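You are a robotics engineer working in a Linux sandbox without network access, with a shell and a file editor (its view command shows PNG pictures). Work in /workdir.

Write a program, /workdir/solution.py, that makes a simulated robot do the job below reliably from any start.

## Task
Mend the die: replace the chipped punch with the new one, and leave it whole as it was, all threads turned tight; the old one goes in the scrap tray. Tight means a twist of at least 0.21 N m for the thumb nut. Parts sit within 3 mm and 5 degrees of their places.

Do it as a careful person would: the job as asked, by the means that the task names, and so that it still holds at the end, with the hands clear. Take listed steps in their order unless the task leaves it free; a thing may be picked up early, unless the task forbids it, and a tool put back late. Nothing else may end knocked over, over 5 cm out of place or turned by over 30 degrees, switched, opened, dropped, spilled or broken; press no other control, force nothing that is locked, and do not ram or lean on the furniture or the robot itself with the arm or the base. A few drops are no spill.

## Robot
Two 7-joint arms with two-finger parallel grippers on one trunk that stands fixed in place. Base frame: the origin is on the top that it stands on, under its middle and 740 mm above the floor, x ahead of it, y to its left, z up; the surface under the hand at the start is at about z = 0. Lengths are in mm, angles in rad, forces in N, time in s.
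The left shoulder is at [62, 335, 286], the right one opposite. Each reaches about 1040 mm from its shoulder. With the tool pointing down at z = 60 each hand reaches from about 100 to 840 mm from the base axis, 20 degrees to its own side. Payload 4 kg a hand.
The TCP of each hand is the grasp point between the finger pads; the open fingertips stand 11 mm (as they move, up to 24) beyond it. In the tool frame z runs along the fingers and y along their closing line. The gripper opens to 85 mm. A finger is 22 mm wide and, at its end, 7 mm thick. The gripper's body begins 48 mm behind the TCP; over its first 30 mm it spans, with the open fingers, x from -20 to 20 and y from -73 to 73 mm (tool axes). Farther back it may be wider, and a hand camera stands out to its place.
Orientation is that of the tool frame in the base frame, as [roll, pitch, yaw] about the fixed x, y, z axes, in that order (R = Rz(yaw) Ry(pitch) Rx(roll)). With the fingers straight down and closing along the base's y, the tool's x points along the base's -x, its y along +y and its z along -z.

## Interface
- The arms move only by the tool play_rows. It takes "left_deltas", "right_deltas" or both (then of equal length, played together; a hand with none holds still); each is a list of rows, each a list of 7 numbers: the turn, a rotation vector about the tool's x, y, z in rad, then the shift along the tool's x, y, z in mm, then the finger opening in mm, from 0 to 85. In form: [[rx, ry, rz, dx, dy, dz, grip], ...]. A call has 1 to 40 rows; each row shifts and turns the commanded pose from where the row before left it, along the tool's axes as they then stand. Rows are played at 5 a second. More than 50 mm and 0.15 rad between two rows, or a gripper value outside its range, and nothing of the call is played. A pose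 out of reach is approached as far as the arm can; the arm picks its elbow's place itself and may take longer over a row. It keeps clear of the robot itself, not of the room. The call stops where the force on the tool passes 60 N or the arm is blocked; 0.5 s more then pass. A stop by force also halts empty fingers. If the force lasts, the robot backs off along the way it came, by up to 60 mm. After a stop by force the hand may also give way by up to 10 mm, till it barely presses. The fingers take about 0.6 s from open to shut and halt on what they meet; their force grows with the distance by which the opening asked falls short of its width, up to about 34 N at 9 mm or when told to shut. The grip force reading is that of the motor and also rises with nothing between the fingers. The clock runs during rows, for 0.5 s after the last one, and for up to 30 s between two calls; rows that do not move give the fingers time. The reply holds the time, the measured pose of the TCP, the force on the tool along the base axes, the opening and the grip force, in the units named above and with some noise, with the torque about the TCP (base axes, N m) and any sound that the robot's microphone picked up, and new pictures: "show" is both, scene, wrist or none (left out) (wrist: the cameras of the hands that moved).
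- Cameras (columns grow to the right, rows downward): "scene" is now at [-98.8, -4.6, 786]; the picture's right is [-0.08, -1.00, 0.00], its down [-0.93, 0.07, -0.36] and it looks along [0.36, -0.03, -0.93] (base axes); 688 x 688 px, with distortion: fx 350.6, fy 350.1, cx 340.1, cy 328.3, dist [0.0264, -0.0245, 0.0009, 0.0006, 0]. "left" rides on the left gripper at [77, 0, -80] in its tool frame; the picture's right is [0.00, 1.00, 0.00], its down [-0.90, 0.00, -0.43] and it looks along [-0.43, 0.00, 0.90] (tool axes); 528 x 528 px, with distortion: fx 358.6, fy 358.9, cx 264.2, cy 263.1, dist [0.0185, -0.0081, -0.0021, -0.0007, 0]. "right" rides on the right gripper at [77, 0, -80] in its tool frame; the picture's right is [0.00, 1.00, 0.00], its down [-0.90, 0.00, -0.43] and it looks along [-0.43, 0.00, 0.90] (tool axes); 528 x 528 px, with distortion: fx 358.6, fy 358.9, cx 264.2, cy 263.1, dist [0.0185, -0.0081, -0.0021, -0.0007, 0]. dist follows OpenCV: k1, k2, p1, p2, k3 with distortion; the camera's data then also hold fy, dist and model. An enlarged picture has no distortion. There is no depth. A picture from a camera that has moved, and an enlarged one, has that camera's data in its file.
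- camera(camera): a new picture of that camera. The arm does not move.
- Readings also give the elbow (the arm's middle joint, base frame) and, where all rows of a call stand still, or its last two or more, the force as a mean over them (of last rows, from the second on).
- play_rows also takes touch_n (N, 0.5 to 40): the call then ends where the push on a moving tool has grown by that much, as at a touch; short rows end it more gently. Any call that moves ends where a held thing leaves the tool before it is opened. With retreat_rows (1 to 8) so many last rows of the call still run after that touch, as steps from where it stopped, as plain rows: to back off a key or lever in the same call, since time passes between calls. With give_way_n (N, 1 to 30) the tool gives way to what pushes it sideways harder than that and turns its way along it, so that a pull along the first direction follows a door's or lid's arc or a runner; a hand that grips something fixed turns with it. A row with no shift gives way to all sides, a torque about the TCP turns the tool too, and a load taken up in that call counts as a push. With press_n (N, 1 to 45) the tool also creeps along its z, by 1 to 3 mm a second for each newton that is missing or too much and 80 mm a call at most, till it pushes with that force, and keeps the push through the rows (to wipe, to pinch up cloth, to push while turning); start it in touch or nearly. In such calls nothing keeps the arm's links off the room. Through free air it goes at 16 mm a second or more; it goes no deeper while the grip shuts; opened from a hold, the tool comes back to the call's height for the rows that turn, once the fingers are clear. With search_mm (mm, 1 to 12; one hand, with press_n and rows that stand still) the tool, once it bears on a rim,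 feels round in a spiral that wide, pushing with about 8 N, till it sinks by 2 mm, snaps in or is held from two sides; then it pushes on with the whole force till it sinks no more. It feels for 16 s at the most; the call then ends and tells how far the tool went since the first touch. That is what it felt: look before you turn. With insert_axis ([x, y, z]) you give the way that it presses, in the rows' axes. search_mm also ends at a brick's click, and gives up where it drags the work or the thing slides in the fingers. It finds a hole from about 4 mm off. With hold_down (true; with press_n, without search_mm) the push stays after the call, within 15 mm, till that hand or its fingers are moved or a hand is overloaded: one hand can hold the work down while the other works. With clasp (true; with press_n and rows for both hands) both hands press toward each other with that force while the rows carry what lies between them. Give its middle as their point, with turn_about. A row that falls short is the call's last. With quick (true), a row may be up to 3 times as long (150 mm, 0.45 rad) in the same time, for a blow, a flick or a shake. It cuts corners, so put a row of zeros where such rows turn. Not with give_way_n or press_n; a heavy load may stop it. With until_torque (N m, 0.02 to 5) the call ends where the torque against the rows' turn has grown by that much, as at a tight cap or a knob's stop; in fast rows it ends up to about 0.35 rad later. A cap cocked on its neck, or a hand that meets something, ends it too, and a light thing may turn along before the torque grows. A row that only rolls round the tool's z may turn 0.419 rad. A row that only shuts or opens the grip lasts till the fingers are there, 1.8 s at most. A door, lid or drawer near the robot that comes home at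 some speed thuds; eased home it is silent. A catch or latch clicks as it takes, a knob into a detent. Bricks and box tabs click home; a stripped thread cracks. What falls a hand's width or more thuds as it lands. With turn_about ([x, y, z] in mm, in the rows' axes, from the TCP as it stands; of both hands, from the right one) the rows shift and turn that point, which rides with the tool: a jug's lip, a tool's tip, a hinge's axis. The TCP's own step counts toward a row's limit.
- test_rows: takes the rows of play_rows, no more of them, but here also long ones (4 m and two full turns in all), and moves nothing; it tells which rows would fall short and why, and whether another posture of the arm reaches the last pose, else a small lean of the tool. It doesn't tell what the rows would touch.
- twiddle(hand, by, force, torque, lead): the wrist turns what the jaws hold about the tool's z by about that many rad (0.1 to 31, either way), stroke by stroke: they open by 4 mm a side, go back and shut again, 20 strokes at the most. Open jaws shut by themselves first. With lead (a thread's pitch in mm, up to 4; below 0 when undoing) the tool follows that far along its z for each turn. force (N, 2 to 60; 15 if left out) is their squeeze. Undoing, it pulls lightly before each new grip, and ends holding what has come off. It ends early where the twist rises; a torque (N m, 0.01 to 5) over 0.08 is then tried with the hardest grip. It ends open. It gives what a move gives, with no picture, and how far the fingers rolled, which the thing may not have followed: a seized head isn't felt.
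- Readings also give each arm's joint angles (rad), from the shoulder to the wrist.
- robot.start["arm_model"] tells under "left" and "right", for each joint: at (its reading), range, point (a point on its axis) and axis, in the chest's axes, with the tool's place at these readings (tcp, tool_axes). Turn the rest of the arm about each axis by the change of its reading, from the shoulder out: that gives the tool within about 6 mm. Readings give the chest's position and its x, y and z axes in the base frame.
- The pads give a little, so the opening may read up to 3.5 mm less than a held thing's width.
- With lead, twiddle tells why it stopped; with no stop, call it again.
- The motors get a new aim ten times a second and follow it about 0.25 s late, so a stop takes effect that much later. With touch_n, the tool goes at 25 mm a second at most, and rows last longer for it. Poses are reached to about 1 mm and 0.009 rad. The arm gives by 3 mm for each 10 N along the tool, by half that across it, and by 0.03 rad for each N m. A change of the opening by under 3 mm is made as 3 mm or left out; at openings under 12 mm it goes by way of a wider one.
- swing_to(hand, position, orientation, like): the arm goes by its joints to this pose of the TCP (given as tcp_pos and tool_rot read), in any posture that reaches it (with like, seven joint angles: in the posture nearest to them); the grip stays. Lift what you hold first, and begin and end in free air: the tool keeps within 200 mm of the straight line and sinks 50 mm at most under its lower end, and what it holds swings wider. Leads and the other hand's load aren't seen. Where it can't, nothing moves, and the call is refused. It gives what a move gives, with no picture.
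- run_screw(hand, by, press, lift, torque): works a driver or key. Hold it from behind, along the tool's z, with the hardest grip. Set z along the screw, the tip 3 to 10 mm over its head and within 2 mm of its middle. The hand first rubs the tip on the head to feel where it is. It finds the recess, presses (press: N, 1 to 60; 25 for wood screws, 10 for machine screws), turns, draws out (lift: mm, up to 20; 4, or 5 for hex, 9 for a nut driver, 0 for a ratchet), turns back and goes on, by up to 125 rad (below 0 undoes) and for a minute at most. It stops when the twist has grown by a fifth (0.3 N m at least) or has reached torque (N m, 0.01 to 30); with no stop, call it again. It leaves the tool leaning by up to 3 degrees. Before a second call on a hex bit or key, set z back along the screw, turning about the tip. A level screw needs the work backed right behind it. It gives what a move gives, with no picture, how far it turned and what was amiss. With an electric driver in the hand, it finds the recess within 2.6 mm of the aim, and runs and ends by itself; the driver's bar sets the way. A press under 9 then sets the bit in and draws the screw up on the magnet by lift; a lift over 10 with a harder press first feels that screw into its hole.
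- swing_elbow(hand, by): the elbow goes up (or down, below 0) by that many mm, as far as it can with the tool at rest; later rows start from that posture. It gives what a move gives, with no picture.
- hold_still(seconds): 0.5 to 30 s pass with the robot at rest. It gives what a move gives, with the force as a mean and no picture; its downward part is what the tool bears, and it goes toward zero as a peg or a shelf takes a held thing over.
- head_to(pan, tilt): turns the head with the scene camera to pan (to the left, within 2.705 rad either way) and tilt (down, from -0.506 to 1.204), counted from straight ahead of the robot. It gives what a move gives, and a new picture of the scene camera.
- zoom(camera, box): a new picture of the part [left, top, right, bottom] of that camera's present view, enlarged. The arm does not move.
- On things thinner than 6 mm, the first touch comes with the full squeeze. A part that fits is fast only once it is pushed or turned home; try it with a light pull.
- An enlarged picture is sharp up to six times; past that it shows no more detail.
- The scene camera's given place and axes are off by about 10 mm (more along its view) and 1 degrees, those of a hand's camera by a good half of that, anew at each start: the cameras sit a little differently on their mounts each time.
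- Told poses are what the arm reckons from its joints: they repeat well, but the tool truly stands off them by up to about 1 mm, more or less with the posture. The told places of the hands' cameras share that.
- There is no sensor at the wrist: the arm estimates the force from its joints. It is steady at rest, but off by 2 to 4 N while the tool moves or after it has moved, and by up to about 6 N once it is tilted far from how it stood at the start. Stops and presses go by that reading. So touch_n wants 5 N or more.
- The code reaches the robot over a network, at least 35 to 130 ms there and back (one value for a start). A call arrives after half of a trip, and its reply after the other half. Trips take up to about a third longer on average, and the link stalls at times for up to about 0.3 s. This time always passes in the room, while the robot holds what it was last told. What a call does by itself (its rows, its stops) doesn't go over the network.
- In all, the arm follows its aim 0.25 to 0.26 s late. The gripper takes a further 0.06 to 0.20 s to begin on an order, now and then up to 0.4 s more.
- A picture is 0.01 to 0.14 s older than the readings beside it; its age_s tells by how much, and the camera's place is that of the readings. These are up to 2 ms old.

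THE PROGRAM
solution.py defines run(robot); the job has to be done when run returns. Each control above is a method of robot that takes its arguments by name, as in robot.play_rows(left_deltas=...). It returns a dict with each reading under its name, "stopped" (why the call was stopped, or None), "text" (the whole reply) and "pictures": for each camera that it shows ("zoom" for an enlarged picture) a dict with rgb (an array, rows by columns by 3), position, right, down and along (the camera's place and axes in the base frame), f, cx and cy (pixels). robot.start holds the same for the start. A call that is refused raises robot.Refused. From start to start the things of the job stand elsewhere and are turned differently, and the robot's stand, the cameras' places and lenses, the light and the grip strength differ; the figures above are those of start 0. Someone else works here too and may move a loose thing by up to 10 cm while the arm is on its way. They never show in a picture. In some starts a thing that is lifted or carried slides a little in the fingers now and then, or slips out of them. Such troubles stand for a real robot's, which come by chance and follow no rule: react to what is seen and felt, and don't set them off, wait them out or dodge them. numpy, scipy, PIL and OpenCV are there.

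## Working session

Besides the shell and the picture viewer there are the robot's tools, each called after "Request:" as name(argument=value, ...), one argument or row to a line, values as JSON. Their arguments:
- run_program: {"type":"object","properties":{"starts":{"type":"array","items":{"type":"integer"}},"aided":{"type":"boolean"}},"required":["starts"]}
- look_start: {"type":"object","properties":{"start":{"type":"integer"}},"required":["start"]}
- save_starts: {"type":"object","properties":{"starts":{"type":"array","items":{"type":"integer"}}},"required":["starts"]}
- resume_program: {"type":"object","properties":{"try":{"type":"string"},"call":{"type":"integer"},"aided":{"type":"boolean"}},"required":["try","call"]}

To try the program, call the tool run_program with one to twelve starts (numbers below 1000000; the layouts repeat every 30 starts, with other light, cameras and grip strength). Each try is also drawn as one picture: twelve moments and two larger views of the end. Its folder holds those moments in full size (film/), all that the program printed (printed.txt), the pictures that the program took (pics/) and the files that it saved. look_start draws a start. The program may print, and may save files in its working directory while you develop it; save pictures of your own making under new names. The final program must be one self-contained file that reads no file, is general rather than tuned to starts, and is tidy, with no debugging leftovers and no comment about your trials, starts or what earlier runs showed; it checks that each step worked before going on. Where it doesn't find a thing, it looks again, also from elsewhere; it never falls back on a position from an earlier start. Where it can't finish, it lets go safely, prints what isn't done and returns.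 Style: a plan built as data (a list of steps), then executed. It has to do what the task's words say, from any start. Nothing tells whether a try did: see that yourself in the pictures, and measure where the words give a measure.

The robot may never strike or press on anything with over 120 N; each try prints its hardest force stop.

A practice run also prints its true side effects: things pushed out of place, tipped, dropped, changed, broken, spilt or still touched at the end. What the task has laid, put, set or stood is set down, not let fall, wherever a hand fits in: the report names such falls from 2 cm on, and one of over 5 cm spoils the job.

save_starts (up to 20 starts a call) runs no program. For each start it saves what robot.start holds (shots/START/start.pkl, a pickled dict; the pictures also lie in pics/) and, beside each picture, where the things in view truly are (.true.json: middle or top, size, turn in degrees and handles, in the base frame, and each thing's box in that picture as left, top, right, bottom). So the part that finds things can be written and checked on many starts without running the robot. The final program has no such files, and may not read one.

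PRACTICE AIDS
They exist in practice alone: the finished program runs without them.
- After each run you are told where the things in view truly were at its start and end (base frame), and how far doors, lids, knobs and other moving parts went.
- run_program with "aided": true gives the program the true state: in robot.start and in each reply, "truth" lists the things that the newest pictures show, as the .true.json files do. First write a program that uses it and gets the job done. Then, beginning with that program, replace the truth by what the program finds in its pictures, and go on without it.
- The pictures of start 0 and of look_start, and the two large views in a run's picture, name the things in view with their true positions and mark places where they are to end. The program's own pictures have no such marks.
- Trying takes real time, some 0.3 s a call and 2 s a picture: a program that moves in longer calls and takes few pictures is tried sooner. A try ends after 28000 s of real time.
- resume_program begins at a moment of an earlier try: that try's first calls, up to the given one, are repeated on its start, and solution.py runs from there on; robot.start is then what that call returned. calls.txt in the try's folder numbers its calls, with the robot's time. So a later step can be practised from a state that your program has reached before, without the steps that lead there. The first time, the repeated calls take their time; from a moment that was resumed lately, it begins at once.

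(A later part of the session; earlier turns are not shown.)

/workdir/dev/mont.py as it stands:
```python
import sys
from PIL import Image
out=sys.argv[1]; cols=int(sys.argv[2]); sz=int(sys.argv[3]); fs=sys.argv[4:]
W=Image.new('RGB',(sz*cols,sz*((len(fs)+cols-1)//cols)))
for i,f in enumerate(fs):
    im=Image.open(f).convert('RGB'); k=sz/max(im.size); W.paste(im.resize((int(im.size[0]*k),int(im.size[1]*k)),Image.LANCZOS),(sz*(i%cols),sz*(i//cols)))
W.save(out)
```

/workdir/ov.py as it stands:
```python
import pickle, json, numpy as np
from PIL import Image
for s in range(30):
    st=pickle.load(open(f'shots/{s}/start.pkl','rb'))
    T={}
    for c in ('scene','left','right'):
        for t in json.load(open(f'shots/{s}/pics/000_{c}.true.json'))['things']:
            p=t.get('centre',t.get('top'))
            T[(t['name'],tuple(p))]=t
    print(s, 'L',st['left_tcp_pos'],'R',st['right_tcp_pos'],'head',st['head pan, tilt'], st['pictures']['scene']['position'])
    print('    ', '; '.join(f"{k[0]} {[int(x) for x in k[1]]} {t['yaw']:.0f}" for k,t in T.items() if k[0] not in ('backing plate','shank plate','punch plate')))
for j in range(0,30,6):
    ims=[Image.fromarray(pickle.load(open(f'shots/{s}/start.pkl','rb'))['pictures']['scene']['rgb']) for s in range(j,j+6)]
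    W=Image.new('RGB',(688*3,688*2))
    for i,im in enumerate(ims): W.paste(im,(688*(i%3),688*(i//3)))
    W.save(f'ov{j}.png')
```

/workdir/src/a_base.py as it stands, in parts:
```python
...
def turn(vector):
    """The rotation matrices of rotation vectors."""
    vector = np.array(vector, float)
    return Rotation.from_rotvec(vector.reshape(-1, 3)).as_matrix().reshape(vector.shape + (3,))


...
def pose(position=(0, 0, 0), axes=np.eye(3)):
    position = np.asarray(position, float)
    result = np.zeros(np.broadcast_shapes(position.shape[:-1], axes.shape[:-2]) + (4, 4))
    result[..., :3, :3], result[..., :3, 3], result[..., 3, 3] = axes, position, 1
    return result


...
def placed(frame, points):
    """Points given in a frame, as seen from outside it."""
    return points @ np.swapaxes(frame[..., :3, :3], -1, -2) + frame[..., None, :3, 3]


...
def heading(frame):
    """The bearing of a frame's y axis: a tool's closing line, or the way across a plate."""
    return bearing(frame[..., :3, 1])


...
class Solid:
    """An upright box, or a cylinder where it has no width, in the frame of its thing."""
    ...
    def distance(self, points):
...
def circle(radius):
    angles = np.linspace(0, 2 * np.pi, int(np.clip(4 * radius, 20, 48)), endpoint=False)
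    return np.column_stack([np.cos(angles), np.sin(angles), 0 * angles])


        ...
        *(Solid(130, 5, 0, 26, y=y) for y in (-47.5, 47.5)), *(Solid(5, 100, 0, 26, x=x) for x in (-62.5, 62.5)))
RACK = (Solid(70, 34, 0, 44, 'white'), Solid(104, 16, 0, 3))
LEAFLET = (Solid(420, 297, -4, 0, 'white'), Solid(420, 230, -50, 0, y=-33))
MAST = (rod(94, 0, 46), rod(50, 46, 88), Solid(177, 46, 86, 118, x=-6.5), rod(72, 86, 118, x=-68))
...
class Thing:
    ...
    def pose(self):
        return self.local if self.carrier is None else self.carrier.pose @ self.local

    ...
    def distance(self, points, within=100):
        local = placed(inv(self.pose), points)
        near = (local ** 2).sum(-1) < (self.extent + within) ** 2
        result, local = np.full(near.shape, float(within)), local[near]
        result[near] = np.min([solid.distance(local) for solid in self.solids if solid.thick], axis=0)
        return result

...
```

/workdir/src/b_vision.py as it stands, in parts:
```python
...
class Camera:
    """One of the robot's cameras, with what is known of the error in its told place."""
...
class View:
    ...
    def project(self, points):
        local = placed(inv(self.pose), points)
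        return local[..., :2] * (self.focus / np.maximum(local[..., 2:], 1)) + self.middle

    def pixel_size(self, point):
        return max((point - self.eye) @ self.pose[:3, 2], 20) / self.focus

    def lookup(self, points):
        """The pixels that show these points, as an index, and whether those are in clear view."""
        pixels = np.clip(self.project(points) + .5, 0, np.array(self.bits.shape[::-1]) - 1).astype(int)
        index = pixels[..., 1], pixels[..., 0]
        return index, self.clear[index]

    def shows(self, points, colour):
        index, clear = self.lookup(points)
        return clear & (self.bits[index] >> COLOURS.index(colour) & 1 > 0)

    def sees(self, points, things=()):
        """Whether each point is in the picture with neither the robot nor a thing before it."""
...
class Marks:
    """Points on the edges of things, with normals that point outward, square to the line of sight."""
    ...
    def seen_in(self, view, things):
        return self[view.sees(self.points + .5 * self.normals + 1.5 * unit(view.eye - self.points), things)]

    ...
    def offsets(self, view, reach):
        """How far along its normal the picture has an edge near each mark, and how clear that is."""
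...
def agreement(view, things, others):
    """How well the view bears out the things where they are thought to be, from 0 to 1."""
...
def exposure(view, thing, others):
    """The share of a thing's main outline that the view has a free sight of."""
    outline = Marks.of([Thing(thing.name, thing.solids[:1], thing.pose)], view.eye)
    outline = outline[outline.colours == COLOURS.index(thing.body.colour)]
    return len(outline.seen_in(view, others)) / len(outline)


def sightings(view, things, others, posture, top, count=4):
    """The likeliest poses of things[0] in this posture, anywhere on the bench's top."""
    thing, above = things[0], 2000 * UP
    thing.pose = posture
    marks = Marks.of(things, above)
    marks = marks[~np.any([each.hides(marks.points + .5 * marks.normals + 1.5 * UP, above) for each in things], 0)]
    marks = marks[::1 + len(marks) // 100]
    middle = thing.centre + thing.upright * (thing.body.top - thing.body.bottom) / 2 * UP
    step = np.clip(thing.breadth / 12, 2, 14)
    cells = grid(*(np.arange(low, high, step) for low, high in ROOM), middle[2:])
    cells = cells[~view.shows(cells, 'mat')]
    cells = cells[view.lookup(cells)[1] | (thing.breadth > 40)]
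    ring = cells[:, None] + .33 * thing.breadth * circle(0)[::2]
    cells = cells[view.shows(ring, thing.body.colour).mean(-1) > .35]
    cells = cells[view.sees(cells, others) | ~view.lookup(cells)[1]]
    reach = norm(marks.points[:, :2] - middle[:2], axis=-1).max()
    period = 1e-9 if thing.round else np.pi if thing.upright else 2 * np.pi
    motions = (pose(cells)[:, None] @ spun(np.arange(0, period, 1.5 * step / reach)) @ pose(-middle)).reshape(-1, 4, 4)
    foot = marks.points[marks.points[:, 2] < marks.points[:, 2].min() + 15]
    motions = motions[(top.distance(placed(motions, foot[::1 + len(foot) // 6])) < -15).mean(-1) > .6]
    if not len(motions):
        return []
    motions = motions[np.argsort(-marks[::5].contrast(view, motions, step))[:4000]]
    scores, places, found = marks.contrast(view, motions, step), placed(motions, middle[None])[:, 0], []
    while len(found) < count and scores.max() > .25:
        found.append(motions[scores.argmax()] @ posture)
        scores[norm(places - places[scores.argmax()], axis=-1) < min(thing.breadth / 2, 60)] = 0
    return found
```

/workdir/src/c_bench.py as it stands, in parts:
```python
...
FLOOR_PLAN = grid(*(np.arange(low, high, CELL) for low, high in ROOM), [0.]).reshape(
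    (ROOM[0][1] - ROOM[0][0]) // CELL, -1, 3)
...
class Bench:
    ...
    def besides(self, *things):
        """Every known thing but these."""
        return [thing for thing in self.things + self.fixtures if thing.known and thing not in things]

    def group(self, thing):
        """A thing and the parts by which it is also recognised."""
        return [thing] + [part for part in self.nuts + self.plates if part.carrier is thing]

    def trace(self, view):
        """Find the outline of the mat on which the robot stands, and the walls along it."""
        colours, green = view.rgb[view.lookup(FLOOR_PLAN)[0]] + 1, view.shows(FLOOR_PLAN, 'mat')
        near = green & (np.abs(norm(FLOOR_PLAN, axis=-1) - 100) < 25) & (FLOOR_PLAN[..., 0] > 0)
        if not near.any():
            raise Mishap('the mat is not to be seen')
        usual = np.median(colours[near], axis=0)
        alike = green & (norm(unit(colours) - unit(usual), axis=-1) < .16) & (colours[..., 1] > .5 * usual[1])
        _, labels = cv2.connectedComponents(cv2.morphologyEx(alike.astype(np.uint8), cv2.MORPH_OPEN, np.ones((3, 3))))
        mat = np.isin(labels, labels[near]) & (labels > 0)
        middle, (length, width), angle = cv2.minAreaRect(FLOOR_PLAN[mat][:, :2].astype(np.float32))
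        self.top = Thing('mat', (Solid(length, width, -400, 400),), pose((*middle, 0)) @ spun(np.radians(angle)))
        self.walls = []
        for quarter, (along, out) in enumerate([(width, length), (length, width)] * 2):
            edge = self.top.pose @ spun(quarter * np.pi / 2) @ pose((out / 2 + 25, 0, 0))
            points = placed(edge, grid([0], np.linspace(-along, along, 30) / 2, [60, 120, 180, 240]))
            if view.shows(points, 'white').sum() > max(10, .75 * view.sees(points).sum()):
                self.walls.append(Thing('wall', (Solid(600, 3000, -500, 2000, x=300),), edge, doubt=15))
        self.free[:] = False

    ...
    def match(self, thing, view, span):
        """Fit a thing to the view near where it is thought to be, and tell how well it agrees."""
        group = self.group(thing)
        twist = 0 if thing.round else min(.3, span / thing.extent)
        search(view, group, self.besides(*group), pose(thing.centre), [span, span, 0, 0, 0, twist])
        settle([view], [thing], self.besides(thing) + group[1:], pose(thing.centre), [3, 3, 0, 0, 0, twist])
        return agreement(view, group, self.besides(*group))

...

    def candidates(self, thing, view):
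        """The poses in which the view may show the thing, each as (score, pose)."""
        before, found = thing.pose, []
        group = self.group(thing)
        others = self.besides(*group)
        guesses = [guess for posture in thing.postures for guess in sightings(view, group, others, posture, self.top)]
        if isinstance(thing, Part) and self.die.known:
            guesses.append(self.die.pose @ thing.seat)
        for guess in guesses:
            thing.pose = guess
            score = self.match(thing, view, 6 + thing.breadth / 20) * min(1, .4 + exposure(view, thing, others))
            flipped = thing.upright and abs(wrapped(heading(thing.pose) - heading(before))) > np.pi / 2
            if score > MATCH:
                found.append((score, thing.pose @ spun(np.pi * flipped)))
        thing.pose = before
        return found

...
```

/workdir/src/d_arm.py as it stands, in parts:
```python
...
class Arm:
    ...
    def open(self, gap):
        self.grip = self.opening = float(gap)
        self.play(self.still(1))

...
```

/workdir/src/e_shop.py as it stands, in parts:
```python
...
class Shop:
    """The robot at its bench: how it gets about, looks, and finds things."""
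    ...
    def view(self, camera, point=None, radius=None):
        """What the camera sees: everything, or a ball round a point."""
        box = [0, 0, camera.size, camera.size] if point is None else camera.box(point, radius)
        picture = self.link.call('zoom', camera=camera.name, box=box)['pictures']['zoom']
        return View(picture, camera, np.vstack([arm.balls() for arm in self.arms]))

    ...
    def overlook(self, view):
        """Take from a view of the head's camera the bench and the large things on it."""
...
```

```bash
        arm, turned = self.reach_nut(nut), 0
        while turned < 2 * THREAD / LEAD:
            height, stroke = self.wind_up(arm, nut, -1)
            rise = min(stroke * LEAD, max(THREAD - height, 0))
            arm.shut(nut)
            arm.roll(-stroke, rise)
            nut.pose, turned = raised(nut.pose, rise), turned + stroke
            if height + rise > THREAD - .5 and self.draw(arm, nut, 8):
                return
            arm.open(nut.opening)
        raise Mishap(f'the {nut.name} does not come off')

    def screw_down(self, nut):
        """Turn the nut down its stud, stroke by stroke, until it sits on the plate and holds a twist."""
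        arm, turned = self.reach_nut(nut), 0
        while turned < 2 * THREAD / LEAD:
            height, stroke = self.wind_up(arm, nut, 1)
            slack, last_bit = arm.twist(), min(.5, stroke / 2)
            sink = min(stroke * LEAD, max(height, 0))
            arm.shut(nut)
            arm.roll(stroke - last_bit, -sink, until_torque=.3)
            nut.pose, turned = raised(nut.pose, -sink), turned + stroke
            held = arm.twist()
            for _ in range(int(last_bit / .07) if height - sink < 1 else 0):
                if held - slack < TIGHT:
                    arm.roll(.07, pace=.036, rest=0)
                    held = arm.twist()
            arm.open(nut.opening)
            if held - arm.twist() > TIGHT_ENOUGH:
                self.measure(arm, nut)
                if nut.local[2, 3] - NUT_HOME < 1.5:
                    return
        raise Mishap(f'the {nut.name} does not come tight')

    # Steps

    def take_off(self, part):
        self.find(self.bench.die)
        self.find(part)
        if part in self.bench.nuts and part.carrier is self.bench.die:
            self.unscrew(part)
        self.bring(part, None)

    def scrap(self, part):
        self.bring(part, self.bench.tray)

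    def put_on(self, part):
        self.bring(part, self.bench.die)
        if part in self.bench.nuts:
            self.screw_down(part)

    def recover(self, put_down):
        """After a mishap, free the hands and raise them; what is still held may be put on the bench."""
        for arm in self.arms:
            if arm.load and not arm.grips(arm.load):
                arm.load.lose()
                arm.load = None
            if not arm.load and arm.grip != arm.opening:
                arm.open(arm.opening)
            if arm.pose[2, 3] < SAFE + 25:
                arm.feel(SAFE + 30 - arm.pose[2, 3], 20, pace=5)
            if arm.load and put_down:
                self.put(arm, None, self.bench.spots(arm.load))

    def perform(self, action, things):
        """Do one step, trying again after each mishap.  Tells whether it is done."""
        self.tries.clear()
        for attempt in range(10):
            try:
                if attempt:
                    self.recover(put_down=attempt % 3 == 0)
                action(self, *things)
                return True
            except Mishap as mishap:
                print(f'  {mishap}')
        return False

    def give_up(self):
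        """Put down what is held and take the hands away, as far as that can be done."""
        for put_down in (True, True, False):
            try:
                self.recover(put_down)
                self.rest_both()
                return
            except Mishap as mishap:
                print(f'  {mishap}')


# ---------------------------------------------------------------------------------------- plan

PLAN = [
    ('look round', Job.look_round),
    ('take stock of the bench', Job.take_stock),
    ('find the scrap tray', Job.find, 'scrap tray'),
    ('find the new punch', Job.find, 'new punch'),
    ('unscrew the first nut', Job.take_off, 'first nut'),
    ('unscrew the second nut', Job.take_off, 'second nut'),
    ('lift off the shank plate', Job.take_off, 'shank plate'),
    ('lift off the backing plate', Job.take_off, 'backing plate'),
    ('put the chipped punch in the scrap tray', Job.scrap, 'chipped punch'),
    ('put in the new punch', Job.put_on, 'new punch'),
    ('put back the backing plate', Job.put_on, 'backing plate'),
    ('put back the shank plate', Job.put_on, 'shank plate'),
    ('screw the first nut on tight', Job.put_on, 'first nut'),
    ('screw the second nut on tight', Job.put_on, 'second nut'),
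    ('take the hands away', Job.rest_both),
]


def run(robot):
    job = Job(robot)
    for number, (text, action, *names) in enumerate(PLAN):
        print(text)
        if not job.perform(action, [job.bench[name] for name in names]):
            job.give_up()
            print('Not done: ' + '; '.join(step[0] for step in PLAN[number:]) + '.')
            return
    print('The die is mended.')
E
python3 - <<'E'
p='/workdir/src/a_base.py'; s=open(p).read()
s=s.replace('''    """Something did not go as planned; the step may be tried again."""
''','''    """Something did not go as planned; the step may be tried again."""


class NoWay(Mishap):
    """An arm cannot get where it should; it has not moved."""
''')
open(p,'w').write(s)
p='/workdir/src/d_arm.py'; s=open(p).read()
s=s.replace("raise Mishap(f'the {self.name} arm finds no way there')","raise NoWay(f'the {self.name} arm finds no way there')")
open(p,'w').write(s)
E
python3 - <<'E'
import pickle,numpy as np
st=pickle.load(open('/workdir/shots/1/start.pkl','rb'))
print([k for k in st]); print(st['arm_model']['right']); print({k:v for k,v in st['pictures']['scene'].items() if k!='rgb'})
E
grep -n "shut\|set " /workdir/runs/010_start30/printed.txt | cut -c1-160 | head -20
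```

```text
['stopped', 'text', 't', 'left_tcp_pos', 'left_tool_rot', 'left_contact_force', 'left_ft_torque', 'left_finger_gap', 'left_grip_force', 'left_joint angles', 'left_elbow', 'right_tcp_pos', 'right_tool_rot', 'right_contact_force', 'right_ft_torque', 'right_finger_gap', 'right_grip_force', 'right_joint angles', 'right_elbow', 'chest position', 'chest axes', 'head pan, tilt', 'pictures', 'arm_model']
{'at': [0.24243, 0.20752, 0.8032, 1.70571, -0.15691, 1.29364, -2.5487], 'range': [[-3.05433, 3.05433], [-2.19911, 2.19911], [-3.05433, 3.05433], [0.03491, 2.53073], [-3.05433, 3.05433], [-2.04204, 2.04204], [-3.05433, 3.05433]], 'point': [[60.0, -330.0, -128.3], [61.3, -335.2, 0.0], [104.9, -331.0, 205.9], [150.2, -315.2, 410.8], [319.8, -421.8, 352.9], [404.5, -478.6, 323.9], [404.8, -478.2, 156.5]], 'axis': [[0.0, 0.0, 1.0], [-0.24, 0.9708, 0.0], [-0.1999, -0.0494, -0.9786], [0.5169, 0.8431, -0.1482], [-0.7979, 0.5372, 0.2734], [0.559, 0.8292, 0.0021], [-0.0014, -0.0015, 1.0]], 'slides': [False, False, False, False, False, False, False], 'tcp': [405.0, -478.0, 14.4], 'tool_axes': [[-1.0, 0.0003, -0.0014], [0.0002, 1.0, 0.0015], [0.0014, 0.0015, -1.0]]}
{'position': array([-100.6,  -46. ,  797.3]), 'right': array([-0.613, -0.79 ,  0.   ]), 'down': array([-0.6791,  0.527 , -0.511 ]), 'along': array([ 0.4037, -0.3133, -0.8596]), 'f': 347.9, 'cx': 340.1, 'cy': 328.3, 'fy': 347.4, 'dist': array([ 0.0264, -0.0245,  0.0009,  0.0006,  0.    ]), 'model': 'radial', 'age_s': 0.049}
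2:set t241.6 p 302.4 189.9 22.5 F 0.3 -1.4 -1.9 Tz -0.04 g 44.0 43.8 stopped in row 3 (right hand): the force on the tool changed by as much as  
7:set t258.2 p 152 150.5 25.9 F 1.1 -0.5 -2.2 Tz 0.08 g 44.0 43.6 stopped in row 3 (right hand): the force on the tool changed by as much as  
14:shut t285.3 p 230.4 -116.2 56.2 F 1.7 -0.7 0.8 Tz 0.0 g 14.0 43.5  
23:shut t311.6 p 154.1 150.3 25 F 0.3 -1.8 0.5 Tz 0.02 g 44.0 43.8  
32:shut t336.3 p 303.8 188.3 23.3 F -1.2 -1.1 2.3 Tz -0.02 g 44.0 43.4  
41:shut t361.5 p 329.9 -131.7 25.6 F 0.8 -1.5 0.6 Tz 0.08 g 28.8 38.0  
80:shut t498.3 p 329.2 -198.8 25.2 F 0.3 -1.3 2.2 Tz 0.03 g 30.0 37.3  
```

```bash
cd /workdir; mkdir -p old; mv ov*.png ov.py old/; mv dev/t[1-4].py dev/e[1-7].py dev/m1.py dev/col.py old/; cp dev/vlib.py old/vlib_old.py
cat > dev/vlib.py <<'E'
import sys,pickle,time,json,glob,linecache,numpy as np,cv2
src=''.join(open(f).read() for f in sorted(glob.glob('/workdir/src/[a-z]_*.py')))
open('/tmp/cat_src.py','w').write(src)
exec(compile(src,'/tmp/cat_src.py','exec'))
np.set_printoptions(precision=2,suppress=True,linewidth=200)
def undist(p):
    if 'dist' not in p: return p
    K=np.array([[p['f'],0,p['cx']],[0,p['fy'],p['cy']],[0,0,1]]); K2=K.copy(); K2[1,1]=p['f']
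    q={k:v for k,v in p.items() if k not in('dist','fy')}; q['rgb']=cv2.undistort(p['rgb'],K,np.array(p['dist']),None,K2); return q
def start_of(s): return pickle.load(open(f'/workdir/shots/{s%30}/start.pkl','rb'))
def truth_of(s):
    T={}
    for c in('scene','left','right'):
        for t in json.load(open(f'/workdir/shots/{s%30}/pics/000_{c}.true.json'))['things']: T.setdefault(t['name'],t)
    return T
def draw(v,things,others=(),k=1,mask=True):
    im=np.ascontiguousarray(cv2.resize(v.rgb,None,fx=k,fy=k,interpolation=cv2.INTER_CUBIC).clip(0,255).astype(np.uint8))
    if mask:
        c=cv2.resize(v.clear.astype(np.uint8),None,fx=k,fy=k,interpolation=cv2.INTER_NEAREST)
        im[cv2.morphologyEx(c,cv2.MORPH_GRADIENT,np.ones((2,2)))>0]=(0,255,255)
    things=list(things)
    if things:
      m=Marks.of(things,v.eye).seen_in(v,things+list(others))
      if len(m):
        miss,cl=m.offsets(v,1.5); sl=max(.6,v.pixel_size(m.points.mean(0)))
        for p,e,c in zip(v.project(m.points),miss,cl):
            cv2.circle(im,tuple(np.int32(((p+.5)*k-.5)*16)),16,(255,0,255) if abs(e)<sl and c>.2 else (255,255,255),-1,cv2.LINE_AA,4)
    return im
def sheet(ims,cols,f='/workdir/m.png'):
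    while len(ims)%cols: ims=ims+[0*ims[0]]
    cv2.imwrite(f,np.vstack([np.hstack(ims[i:i+cols]) for i in range(0,len(ims),cols)])[...,::-1])
def flat(x,y,yaw=0,z=0): return pose((x,y,z),turn(yaw*UP))
def show(T): return '%7.2f %7.2f %6.2f yaw %7.2f tilt %.2f'%(*T[:3,3],np.degrees(heading(T)-np.pi/2),np.degrees(np.arccos(min(1,T[2,2]))))
E
cat > dev/t5.py <<'E'
exec(open('/workdir/dev/vlib.py').read())
class R:
    Refused=ZeroDivisionError
    def __init__(s,n): s.start=start_of(n)
    def zoom(s,camera,box): return dict(pictures=dict(zoom=undist(s.start['pictures'][camera])))
ims=[]; out={}
for s in range(30):
    t0=time.time(); j=Shop(R(s)); T=truth_of(s); b=j.bench
    j.head=Camera('scene',j.link.readings['pictures']['scene'],25); v=j.view(j.head); j.overlook(v)
    o='%2d %.1fs top %4.0f %4.0f at %4.0f %4.0f %4.0f walls %d'%(s,time.time()-t0,b.top.body.length,b.top.body.width,*b.top.pose[:2,3],np.degrees(heading(b.top.pose)),len(b.walls))
    for th,n in((b.die,'die base'),(b.leaflet,'leaflet'),(b.tray,'scrap tray'),(b.rack,'')):
        if not th.known: o+=' | %-18s'%'none'; continue
        e=th.pose[:2,3]-(T[n].get('centre',T[n].get('top'))[:2] if n in T else 0)
        o+=' | %4.0f %4.0f ag %.2f %s'%(*e,agreement(v,b.group(th),b.besides(*b.group(th))),' ' if n in T else '?')
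    print(o)
    out[s]=dict(top=(b.top.body.length,b.top.body.width,b.top.pose),walls=[w.pose for w in b.walls],**{t.name:t.pose if t.known else None for t in(b.die,b.leaflet,b.tray,b.rack)})
    im=draw(v,[t for t in b.things if t.known],b.fixtures)
    L,W=b.top.body.length/2,b.top.body.width/2
    cv2.polylines(im,[v.project(placed(b.top.pose,np.array([[L,W,0],[L,-W,0],[-L,-W,0],[-L,W,0]]))).astype(np.int32)],True,(255,255,0),1)
    for w in b.walls: cv2.polylines(im,[v.project(placed(w.pose,np.array([[0,-300,0],[0,300,0]]))).astype(np.int32)],False,(255,0,0),2)
    ims.append(cv2.resize(im,(400,400),interpolation=cv2.INTER_AREA))
pickle.dump(out,open('/workdir/dev/layouts.pkl','wb'))
sheet(ims[:15],5); sheet(ims[15:],5,'/workdir/m2.png')
E
python3 dev/t5.py
```

```text
 0 3.2s top 1105  666 at  287  -39  179 walls 0 |   -3    1 ag 0.63   |  -33   11 ag 0.79   |   -7   11 ag 0.96   |  217 -244 ag 0.95 ?
 1 3.0s top  675 1146 at  325 -195  136 walls 0 |   10   -6 ag 0.63   |  -15  -17 ag 0.60   |   17   -3 ag 1.00   |  424 -372 ag 0.82 ?
 2 2.4s top  671 1118 at  -28 -111   90 walls 0 |   10   -4 ag 0.67   | -168  -82 ag 0.67 ? |    2   -8 ag 0.98   |   25  100 ag 1.00 ?
 3 3.2s top  672 1131 at  245 -110  135 walls 0 |    3    5 ag 0.55   |  -17  -12 ag 0.70   |    2    5 ag 0.85   |  345 -295 ag 0.85 ?
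 4 3.9s top  687 1152 at  285  146   91 walls 2 |   -3    2 ag 0.68   | -131  -18 ag 0.70   |   -2  -12 ag 0.54   |  228  -67 ag 0.75 ?
 5 2.7s top  670 1111 at  281  133   90 walls 1 |  -13  -11 ag 0.65   |  -39  -20 ag 0.81   |   -6   -6 ag 1.00   |  217  -68 ag 0.85 ?
 6 4.3s top 1145  685 at  298 -142  180 walls 1 |    7    5 ag 0.68   |  -25  168 ag 0.69   |    9    4 ag 0.97   |  236 -345 ag 0.82 ?
 7 2.5s top  669 1149 at  317 -207  135 walls 0 |    2  -16 ag 0.66   |  -24  -25 ag 0.63   | none               |  412 -383 ag 0.95 ?
 8 3.8s top 1095  683 at  306  -44  179 walls 1 |   14   10 ag 0.69   |  -79   44 ag 0.69   |   12   16 ag 0.97   |  235 -240 ag 0.85 ?
 9 2.8s top  672 1117 at  320 -200  135 walls 0 |   -1   -5 ag 0.72   |  -19  -27 ag 0.67   |   -0   -7 ag 1.00   |  413 -379 ag 0.85 ?
10 1.8s top  675 1071 at  330 -203  135 walls 1 |   -0    2 ag 0.65   |  -22  -14 ag 0.75   | none               |  602 -639 ag 0.88 ?
11 2.6s top  689 1163 at  -15   -7   91 walls 0 |   24   -0 ag 0.66   | -141 -101 ag 0.50 ? |   27    4 ag 0.57   |   39  209 ag 0.85 ?
12 2.5s top  680 1140 at  291 -186  135 walls 0 |  -15   -1 ag 0.64   |  -39  -19 ag 0.72   |  -10    2 ag 0.98   |  396 -368 ag 0.85 ?
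13 2.9s top 1135  680 at  -20 -118  180 walls 0 |   14   -8 ag 0.61   | -266 -101 ag 0.65 ? |   10  -12 ag 1.00   |   31   96 ag 0.85 ?
14 3.0s top  690 1155 at  -55  -88   90 walls 0 |  -12    2 ag 0.79   | none               |  -12    5 ag 1.00   |    5  121 ag 0.80 ?
15 2.6s top  665 1103 at  293 -183  135 walls 0 |  -17   -3 ag 0.48   |  -30  -20 ag 0.68   |  -18   12 ag 0.90   |  392 -367 ag 0.95 ?
16 3.3s top  675 1142 at  320 -193  135 walls 0 |    8   -5 ag 0.72   |  -14  -24 ag 0.64   |   11   -5 ag 1.00   |  568 -698 ag 0.90 ?
17 3.2s top  671 1141 at  307 -206  135 walls 0 |   -4  -18 ag 0.68   |   73    7 ag 0.59   | none               |  281   57 ag 0.82 ?
18 2.4s top 1145  683 at  -56 -108  180 walls 0 |  -13   -8 ag 0.66   | -196  -86 ag 0.79 ? |  -14   -7 ag 0.90   |    4  101 ag 0.85 ?
19 3.4s top  672 1137 at  304 -193  136 walls 0 |   -8   -8 ag 0.77   |  -18  -20 ag 0.71   |   -8   -7 ag 1.00   |  268  -97 ag 0.88 ?
20 2.6s top  682 1097 at  272 -129  136 walls 1 |   11    2 ag 0.72   |  -11  -13 ag 0.70   |   14    1 ag 1.00   |  357 -302 ag 0.85 ?
21 3.0s top 1125  670 at  -25  -98  180 walls 0 |   13    2 ag 0.66   | none               |   10   -1 ag 1.00   |   32  108 ag 0.85 ?
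22 3.2s top  681 1151 at  255 -198  134 walls 0 |   11  -10 ag 0.67   |   -8  -32 ag 0.56   |    6   -1 ag 0.86   |  349 -382 ag 0.85 ?
23 3.0s top 1159  680 at  -45 -123  179 walls 0 |  -11  -19 ag 0.65   | none               |   -9  -17 ag 0.88   | -196  454 ag 0.55 ?
24 1.8s top  682 1103 at  311 -184  135 walls 0 |   -7    3 ag 0.64   |  -30  -11 ag 0.77   | none               |  400 -366 ag 1.00 ?
25 2.7s top 1115  665 at  -42  -88  180 walls 0 |   -2   13 ag 0.61   | -269 -135 ag 0.73 ? |   -5    8 ag 0.98   |   19  118 ag 0.85 ?
26 4.2s top  665 1117 at  288 -183  135 walls 0 |  -21    2 ag 0.71   |  -38  -14 ag 0.71   |  -26    8 ag 0.85   |  391 -370 ag 0.85 ?
27 2.3s top  670 1122 at  305 -187  134 walls 0 |   -4   -2 ag 0.65   |  -12  -23 ag 0.80   | none               |  404 -375 ag 0.85 ?
28 2.4s top  684 1160 at  257 -185  136 walls 0 |   12    1 ag 0.66   |  -14   -6 ag 0.66   |    5   11 ag 0.88   |  361 -375 ag 0.85 ?
29 2.6s top  656 1107 at  311 -192  135 walls 0 |    0   -4 ag 0.66   |  -16  -26 ag 0.66   |   -1   -1 ag 0.99   |  409 -372 ag 0.95 ?
```

View /workdir/m.png

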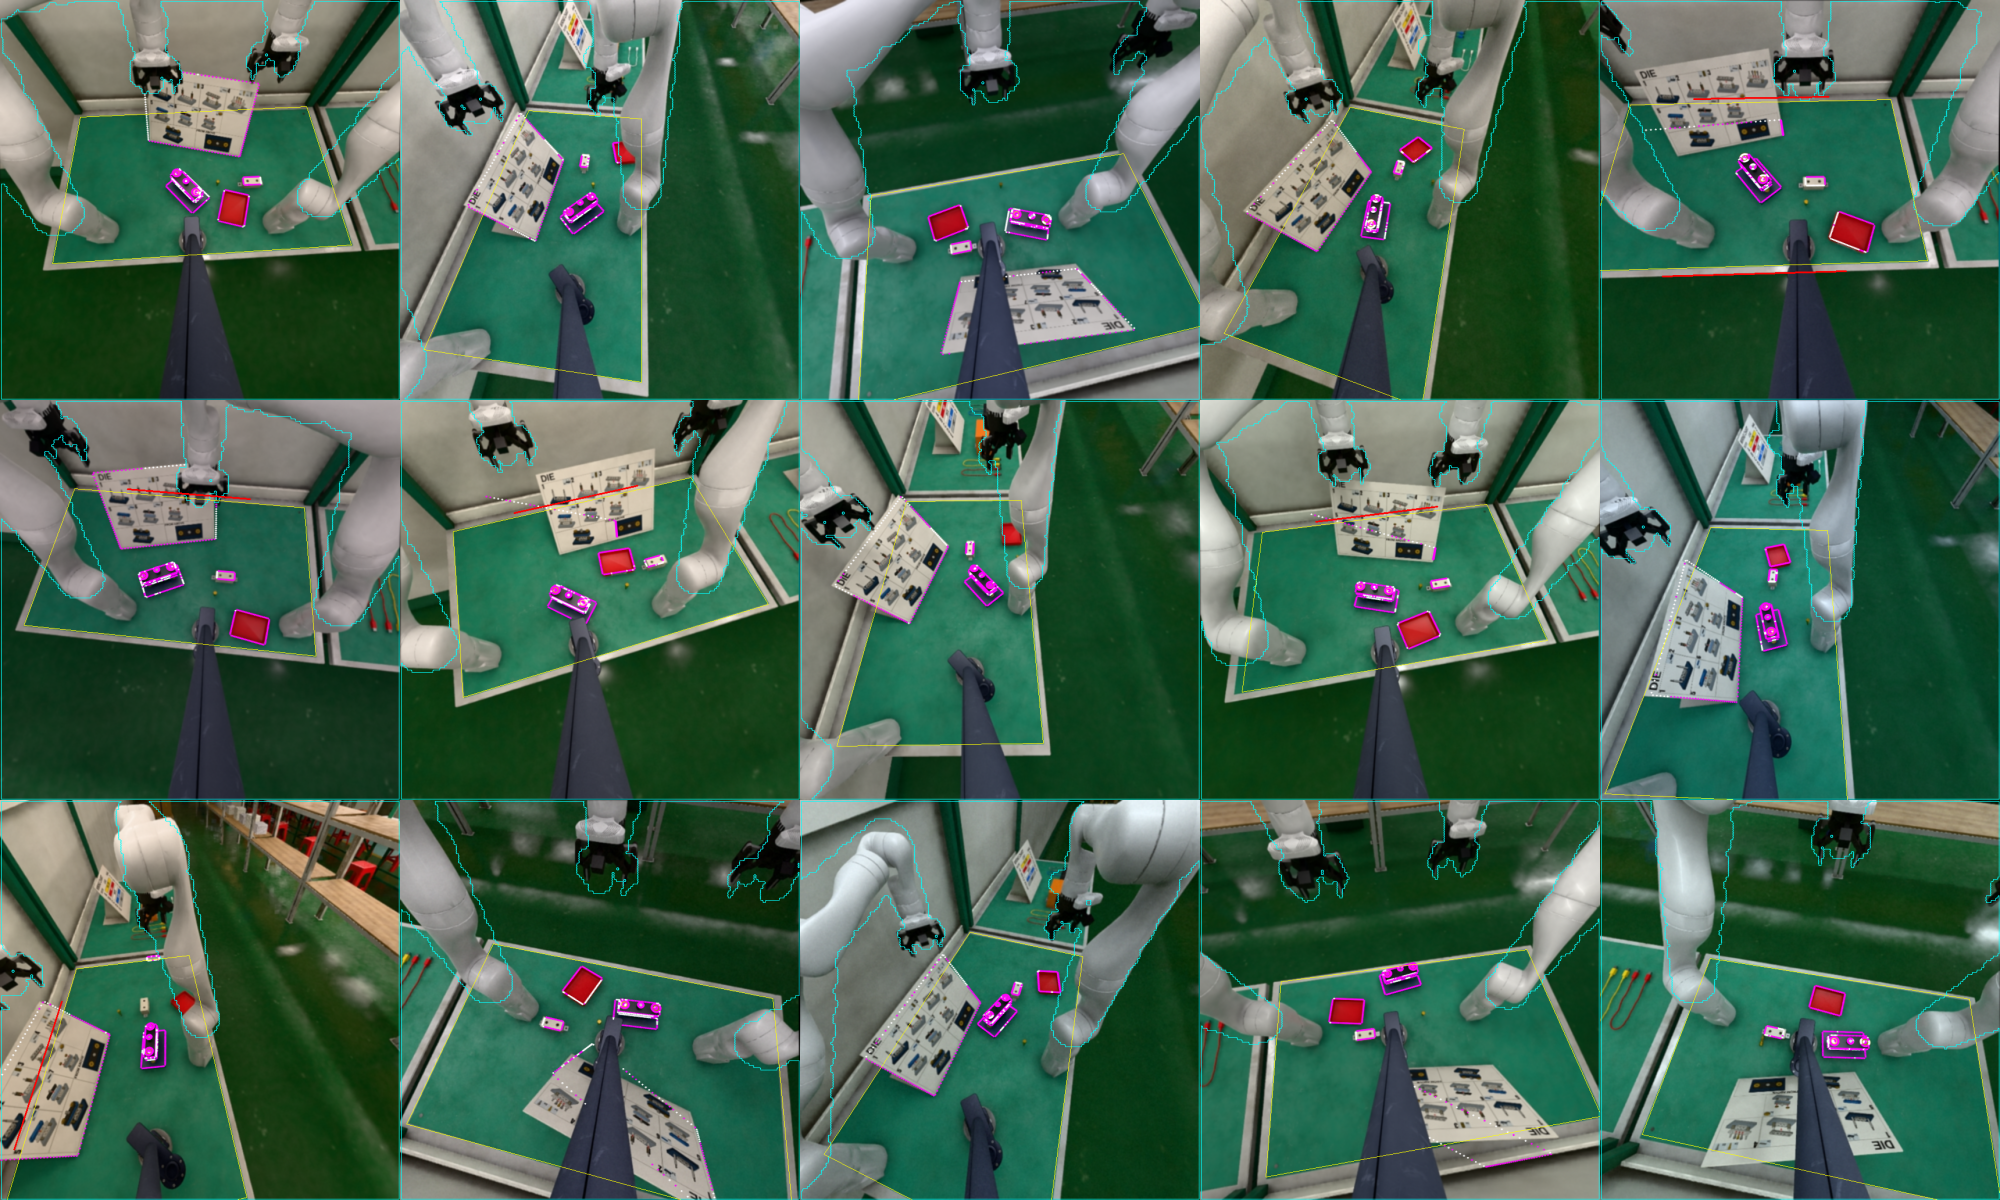

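```bash
cd /workdir; ls runs/009_start30/*.png | tr '\n' ' '; python3 dev/mont.py m.png 3 528 runs/009_start30/{pp,sc2z}.png runs/010_start30/{new_hov,nut0_hov,old_stand,back_park}.png
```

```text
runs/009_start30/back_grip.png runs/009_start30/back_hov.png runs/009_start30/back_hovz.png runs/009_start30/back_lift.png runs/009_start30/back_park.png runs/009_start30/back_parkhigh.png runs/009_start30/c0.png runs/009_start30/c0z.png runs/009_start30/c1z.png runs/009_start30/c2z.png runs/009_start30/c3z.png runs/009_start30/c4z.png runs/009_start30/film.png runs/009_start30/hole.png runs/009_start30/old_high.png runs/009_start30/old_lift.png runs/009_start30/pp.png runs/009_start30/pplow.png runs/009_start30/ppz.png runs/009_start30/sc1.png runs/009_start30/sc2.png runs/009_start30/sc2z.png runs/009_start30/shank_grip.png runs/009_start30/shank_hov.png runs/009_start30/shank_hovz.png runs/009_start30/shank_lift.png runs/009_start30/shank_park.png runs/009_start30/shank_parkhigh.png 
```

View /workdir/m.png

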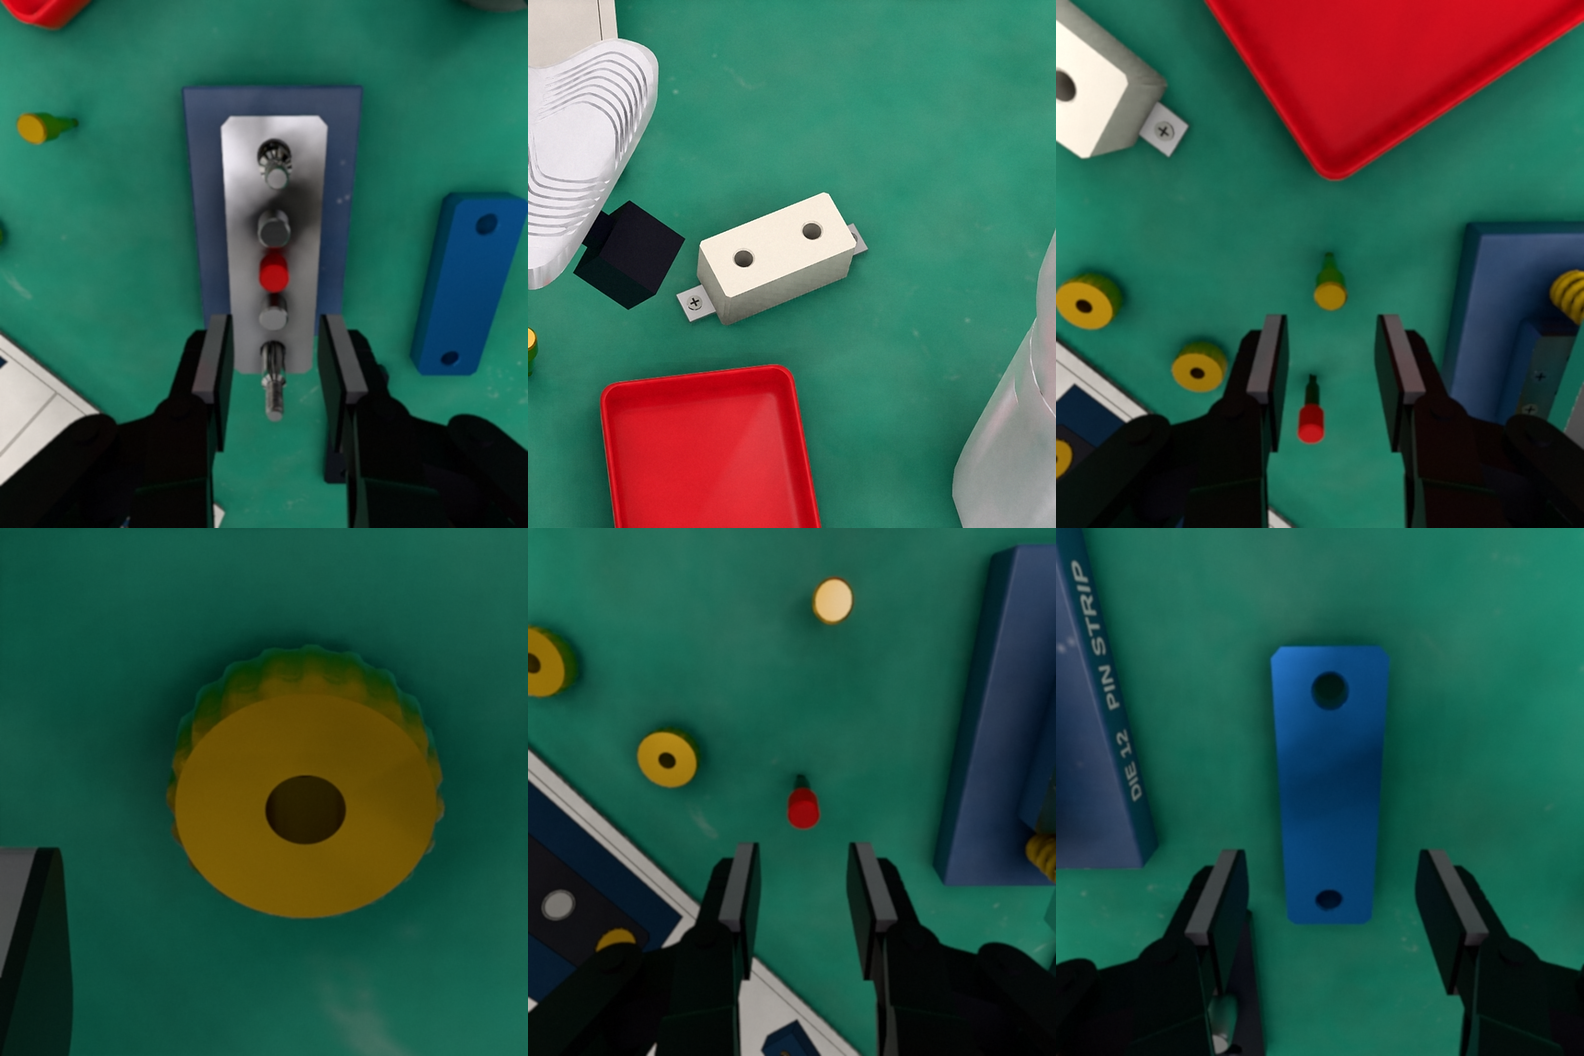

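```bash
cd /workdir; python3 - <<'E'
p='src/a_base.py'; s=open(p).read()
s=s.replace("RACK = (Solid(70, 34, 0, 44, 'white'), Solid(104, 16, 0, 3))","RACK = (Solid(70, 34, 0, 44, 'white', holes=((-18.5, 10), (18.5, 10))), Solid(104, 16, 0, 3))")
s=s.replace("LEAFLET = (Solid(420, 297, -4, 0, 'white'),","LEAFLET = (Solid(420, 297, -4, 0, 'other'),")
open(p,'w').write(s)
p='src/b_vision.py'; s=open(p).read()
s=s.replace("    return len(outline.seen_in(view, others)) / len(outline)","    return len(outline.seen_in(view, [thing] + others)) / len(outline)")
s=s.replace('''    cells = cells[view.lookup(cells)[1] | (thing.breadth > 40)]
    ring''','''    if thing.breadth < 40:
        cells = cells[view.sees(cells, others)]
    ring''').replace('''    cells = cells[view.sees(cells, others) | ~view.lookup(cells)[1]]
''','')
s=s.replace("posture, top, count=4)","posture, top, count=6)")
open(p,'w').write(s)
p='src/c_bench.py'; s=open(p).read()
s=s.replace('''            if view.shows(points, 'white').sum() > max(10, .75 * view.sees(points).sum()):
''','''            points = points[view.sees(points, self.fixtures)]
            if view.shows(points, 'other').sum() > max(10, .8 * len(points)):
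''')
s=s.replace('''            score = self.match(thing, view, 6 + thing.breadth / 20) * min(1, .4 + exposure(view, thing, others))
''','''            score = self.match(thing, view, 6 + thing.breadth / 20)
            score *= min(1, .4 + exposure(view, thing, others)) * min(1, .3 + self.solitude(thing, view))
''')
s=s.replace('''    def candidates(self''','''    def solitude(self, thing, view):
        """The share of bare mat in what the view shows of the bench close round a thing."""
        cells = FLOOR_PLAN[np.abs(thing.distance(FLOOR_PLAN) - 18) < 8]
        cells = cells[view.sees(cells, self.besides(thing) + [thing])]
        return view.shows(cells, 'mat').mean() if len(cells) > 10 else 1

    def candidates(self''')
open(p,'w').write(s)
E
python3 dev/t5.py
```

```text
 0 4.6s top 1105  666 at  287  -39  179 walls 3 |   -3    1 ag 0.63   |  -33   11 ag 0.81   |   -7   11 ag 0.96   |  217 -245 ag 0.99 ?
 1 3.6s top  675 1146 at  325 -195  136 walls 1 |   10   -6 ag 0.63   |  -15  -17 ag 0.62   |   17   -3 ag 1.00   |  427 -375 ag 0.96 ?
 2 3.4s top  671 1118 at  -28 -111   90 walls 1 |   10   -4 ag 0.67   | -168  -82 ag 0.72 ? |    2   -8 ag 0.98   |   25  100 ag 1.00 ?
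 3 4.6s top  672 1131 at  245 -110  135 walls 3 |    3    5 ag 0.55   |  -17  -13 ag 0.70   |    2    5 ag 0.85   |  346 -297 ag 1.00 ?
 4 4.3s top  687 1152 at  285  146   91 walls 2 |   -3    2 ag 0.68   |  -28   -2 ag 0.62   |   -2  -12 ag 0.54   |  227  -63 ag 0.91 ?
 5 4.2s top  670 1111 at  281  133   90 walls 2 |  -13  -11 ag 0.65   |  -39  -20 ag 0.81   |   -6   -6 ag 1.00   |  217  -66 ag 1.00 ?
 6 4.9s top 1145  685 at  298 -142  180 walls 3 |    7    5 ag 0.68   |  -16    4 ag 0.66   |    9    4 ag 0.97   |  235 -355 ag 0.96 ?
 7 3.6s top  669 1149 at  317 -207  135 walls 1 |    2  -16 ag 0.66   |  -24  -25 ag 0.65   | none               |  416 -388 ag 1.00 ?
 8 6.0s top 1095  683 at  306  -44  179 walls 2 |   14   10 ag 0.69   |  -91   49 ag 0.78   |   12   16 ag 0.97   |  235 -241 ag 0.99 ?
 9 4.1s top  672 1117 at  320 -200  135 walls 1 |   -1   -5 ag 0.72   |  -19  -27 ag 0.67   |   -0   -7 ag 1.00   |  411 -378 ag 1.00 ?
10 3.7s top  675 1071 at  330 -203  135 walls 2 |   -0    2 ag 0.65   |  -22  -14 ag 0.75   | none               |  410 -370 ag 0.97 ?
11 4.2s top  689 1163 at  -15   -7   91 walls 1 |   24   -0 ag 0.66   | -150  -70 ag 0.76 ? |   27    4 ag 0.57   |   39  211 ag 0.93 ?
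12 3.9s top  680 1140 at  291 -186  135 walls 1 |  -15   -1 ag 0.64   |  -39  -19 ag 0.73   |  -10    2 ag 0.98   |  399 -371 ag 0.99 ?
13 4.1s top 1135  680 at  -20 -118  180 walls 1 |   14   -8 ag 0.61   | -182 -140 ag 0.63 ? |   10  -12 ag 1.00   |   32   97 ag 0.99 ?
14 4.2s top  690 1155 at  -55  -88   90 walls 1 |  -12    2 ag 0.79   | -193  -12 ag 0.84 ? |  -12    5 ag 1.00   |    6  115 ag 0.91 ?
15 4.0s top  665 1103 at  293 -183  135 walls 2 |  -17   -3 ag 0.48   |  -34  -21 ag 0.78   |  -18   12 ag 0.88   |  394 -367 ag 1.00 ?
16 3.9s top  675 1142 at  320 -193  135 walls 1 |    8   -5 ag 0.72   |  -13  -25 ag 0.69   |   11   -5 ag 1.00   |  421 -376 ag 1.00 ?
17 3.6s top  671 1141 at  307 -206  135 walls 1 |   -4  -18 ag 0.68   |  -21  -43 ag 0.59   | none               |  409 -390 ag 0.91 ?
18 4.1s top 1145  683 at  -56 -108  180 walls 0 |  -13   -8 ag 0.66   | -196  -86 ag 0.79 ? |  -14   -7 ag 0.90   |    6  103 ag 0.95 ?
19 4.7s top  672 1137 at  304 -193  136 walls 1 |   -8   -8 ag 0.77   |  -29  -30 ag 0.63   |   -8   -7 ag 1.00   |  403 -378 ag 1.00 ?
20 4.0s top  682 1097 at  272 -129  136 walls 1 |   11    2 ag 0.72   |  -11  -13 ag 0.71   |   14    1 ag 1.00   |  355 -300 ag 1.00 ?
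21 4.0s top 1125  670 at  -25  -98  180 walls 0 |   13    2 ag 0.66   | -205  -55 ag 0.65 ? |   10   -1 ag 1.00   |   32  109 ag 0.97 ?
22 4.1s top  681 1151 at  255 -198  134 walls 1 |   11  -10 ag 0.67   |   -8  -32 ag 0.62   |    6   -1 ag 0.86   |  352 -385 ag 0.91 ?
23 3.2s top 1159  680 at  -45 -123  179 walls 0 |  -11  -19 ag 0.65   | -216 -189 ag 0.63 ? |   -9  -17 ag 0.88   |   10   94 ag 0.90 ?
24 2.4s top  682 1103 at  311 -184  135 walls 1 |   -7    3 ag 0.64   |  -30  -11 ag 0.78   | none               |  401 -367 ag 1.00 ?
25 3.3s top 1115  665 at  -42  -88  180 walls 1 |   -2   13 ag 0.61   | -175 -144 ag 0.69 ? |   -5    8 ag 0.98   |   18  115 ag 0.99 ?
26 4.8s top  665 1117 at  288 -183  135 walls 1 |  -21    2 ag 0.71   |  -39  -14 ag 0.80   |  -26    8 ag 0.85   |  390 -369 ag 1.00 ?
27 2.9s top  670 1122 at  305 -187  134 walls 2 |   -4   -2 ag 0.65   |  -19  -29 ag 0.64   | none               |  402 -374 ag 1.00 ?
28 3.1s top  684 1160 at  257 -185  136 walls 1 |   12    1 ag 0.66   |  -14   -6 ag 0.66   |    5   11 ag 0.88   |  357 -370 ag 0.93 ?
29 3.0s top  656 1107 at  311 -192  135 walls 1 |    0   -4 ag 0.66   |  -21  -30 ag 0.52   |   -1   -1 ag 0.99   |  408 -371 ag 1.00 ?
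```

```bash
cd /workdir; sed -i "s/if view.shows(points, 'other').sum() > max(10, .8 \* len(points)):/if view.shows(points, 'steel').sum() > max(10, .8 * len(points)):/" src/c_bench.py; python3 dev/t5.py | cut -c1-48 | awk '{printf "%s:%s ",$1,$11}'; python3 - <<'E'
exec(open('/workdir/dev/t5.py').read().split('ims=[]')[0])
ims=[]
for s in (8,4,17,29):
    j=Shop(R(s)); T=truth_of(s); b=j.bench
    j.head=Camera('scene',j.link.readings['pictures']['scene'],25); v=j.view(j.head); j.overlook(v)
    print(s,T['leaflet'])
    for sc,p in b.candidates(b.leaflet,v): print('  %.2f'%sc,show(p))
    ims.append(draw(v,[t for t in b.things if t.known],b.fixtures))
sheet(ims,2)
E
```

```text
0:2 1:1 2:1 3:1 4:2 5:2 6:1 7:1 8:1 9:1 10:1 11:1 12:1 13:1 14:1 15:1 16:1 17:1 18:0 19:1 20:1 21:0 22:1 23:0 24:1 25:1 26:1 27:1 28:1 29:1 8 {'name': 'leaflet', 'centre': [493.0, -80.0, 133.0], 'size': [420.0, 193.0, 265.0], 'yaw': -104.0, 'tilt': 0, 'foot_top_z': [0.0, 265.0], 'box': [221, 135, 423, 279]}
  0.67  479.81  -64.29 132.50 yaw -105.65 tilt 63.03
  0.59  330.03  -99.80 132.50 yaw   45.22 tilt 63.03
  0.70  401.75  -31.23 132.50 yaw   61.24 tilt 63.03
4 {'name': 'leaflet', 'centre': [503.0, 275.0, 133.0], 'size': [420.0, 193.0, 265.0], 'yaw': -78.0, 'tilt': 0, 'foot_top_z': [0.0, 265.0], 'box': [56, 82, 315, 269]}
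  0.62  475.17  273.45 132.50 yaw  -77.29 tilt 63.03
17 {'name': 'leaflet', 'centre': [380.0, -3.0, 133.0], 'size': [420.0, 193.0, 265.0], 'yaw': -25.0, 'tilt': 0, 'foot_top_z': [0.0, 265.0], 'box': [128, 261, 261, 485]}
  0.59  358.78  -45.98 132.50 yaw  -25.02 tilt 63.03
29 {'name': 'leaflet', 'centre': [452.0, -41.0, 133.0], 'size': [420.0, 193.0, 265.0], 'yaw': -34.0, 'tilt': 0, 'foot_top_z': [0.0, 265.0], 'box': [129, 209, 275, 427]}
  0.52  430.64  -70.51 132.50 yaw  -33.56 tilt 63.03
```

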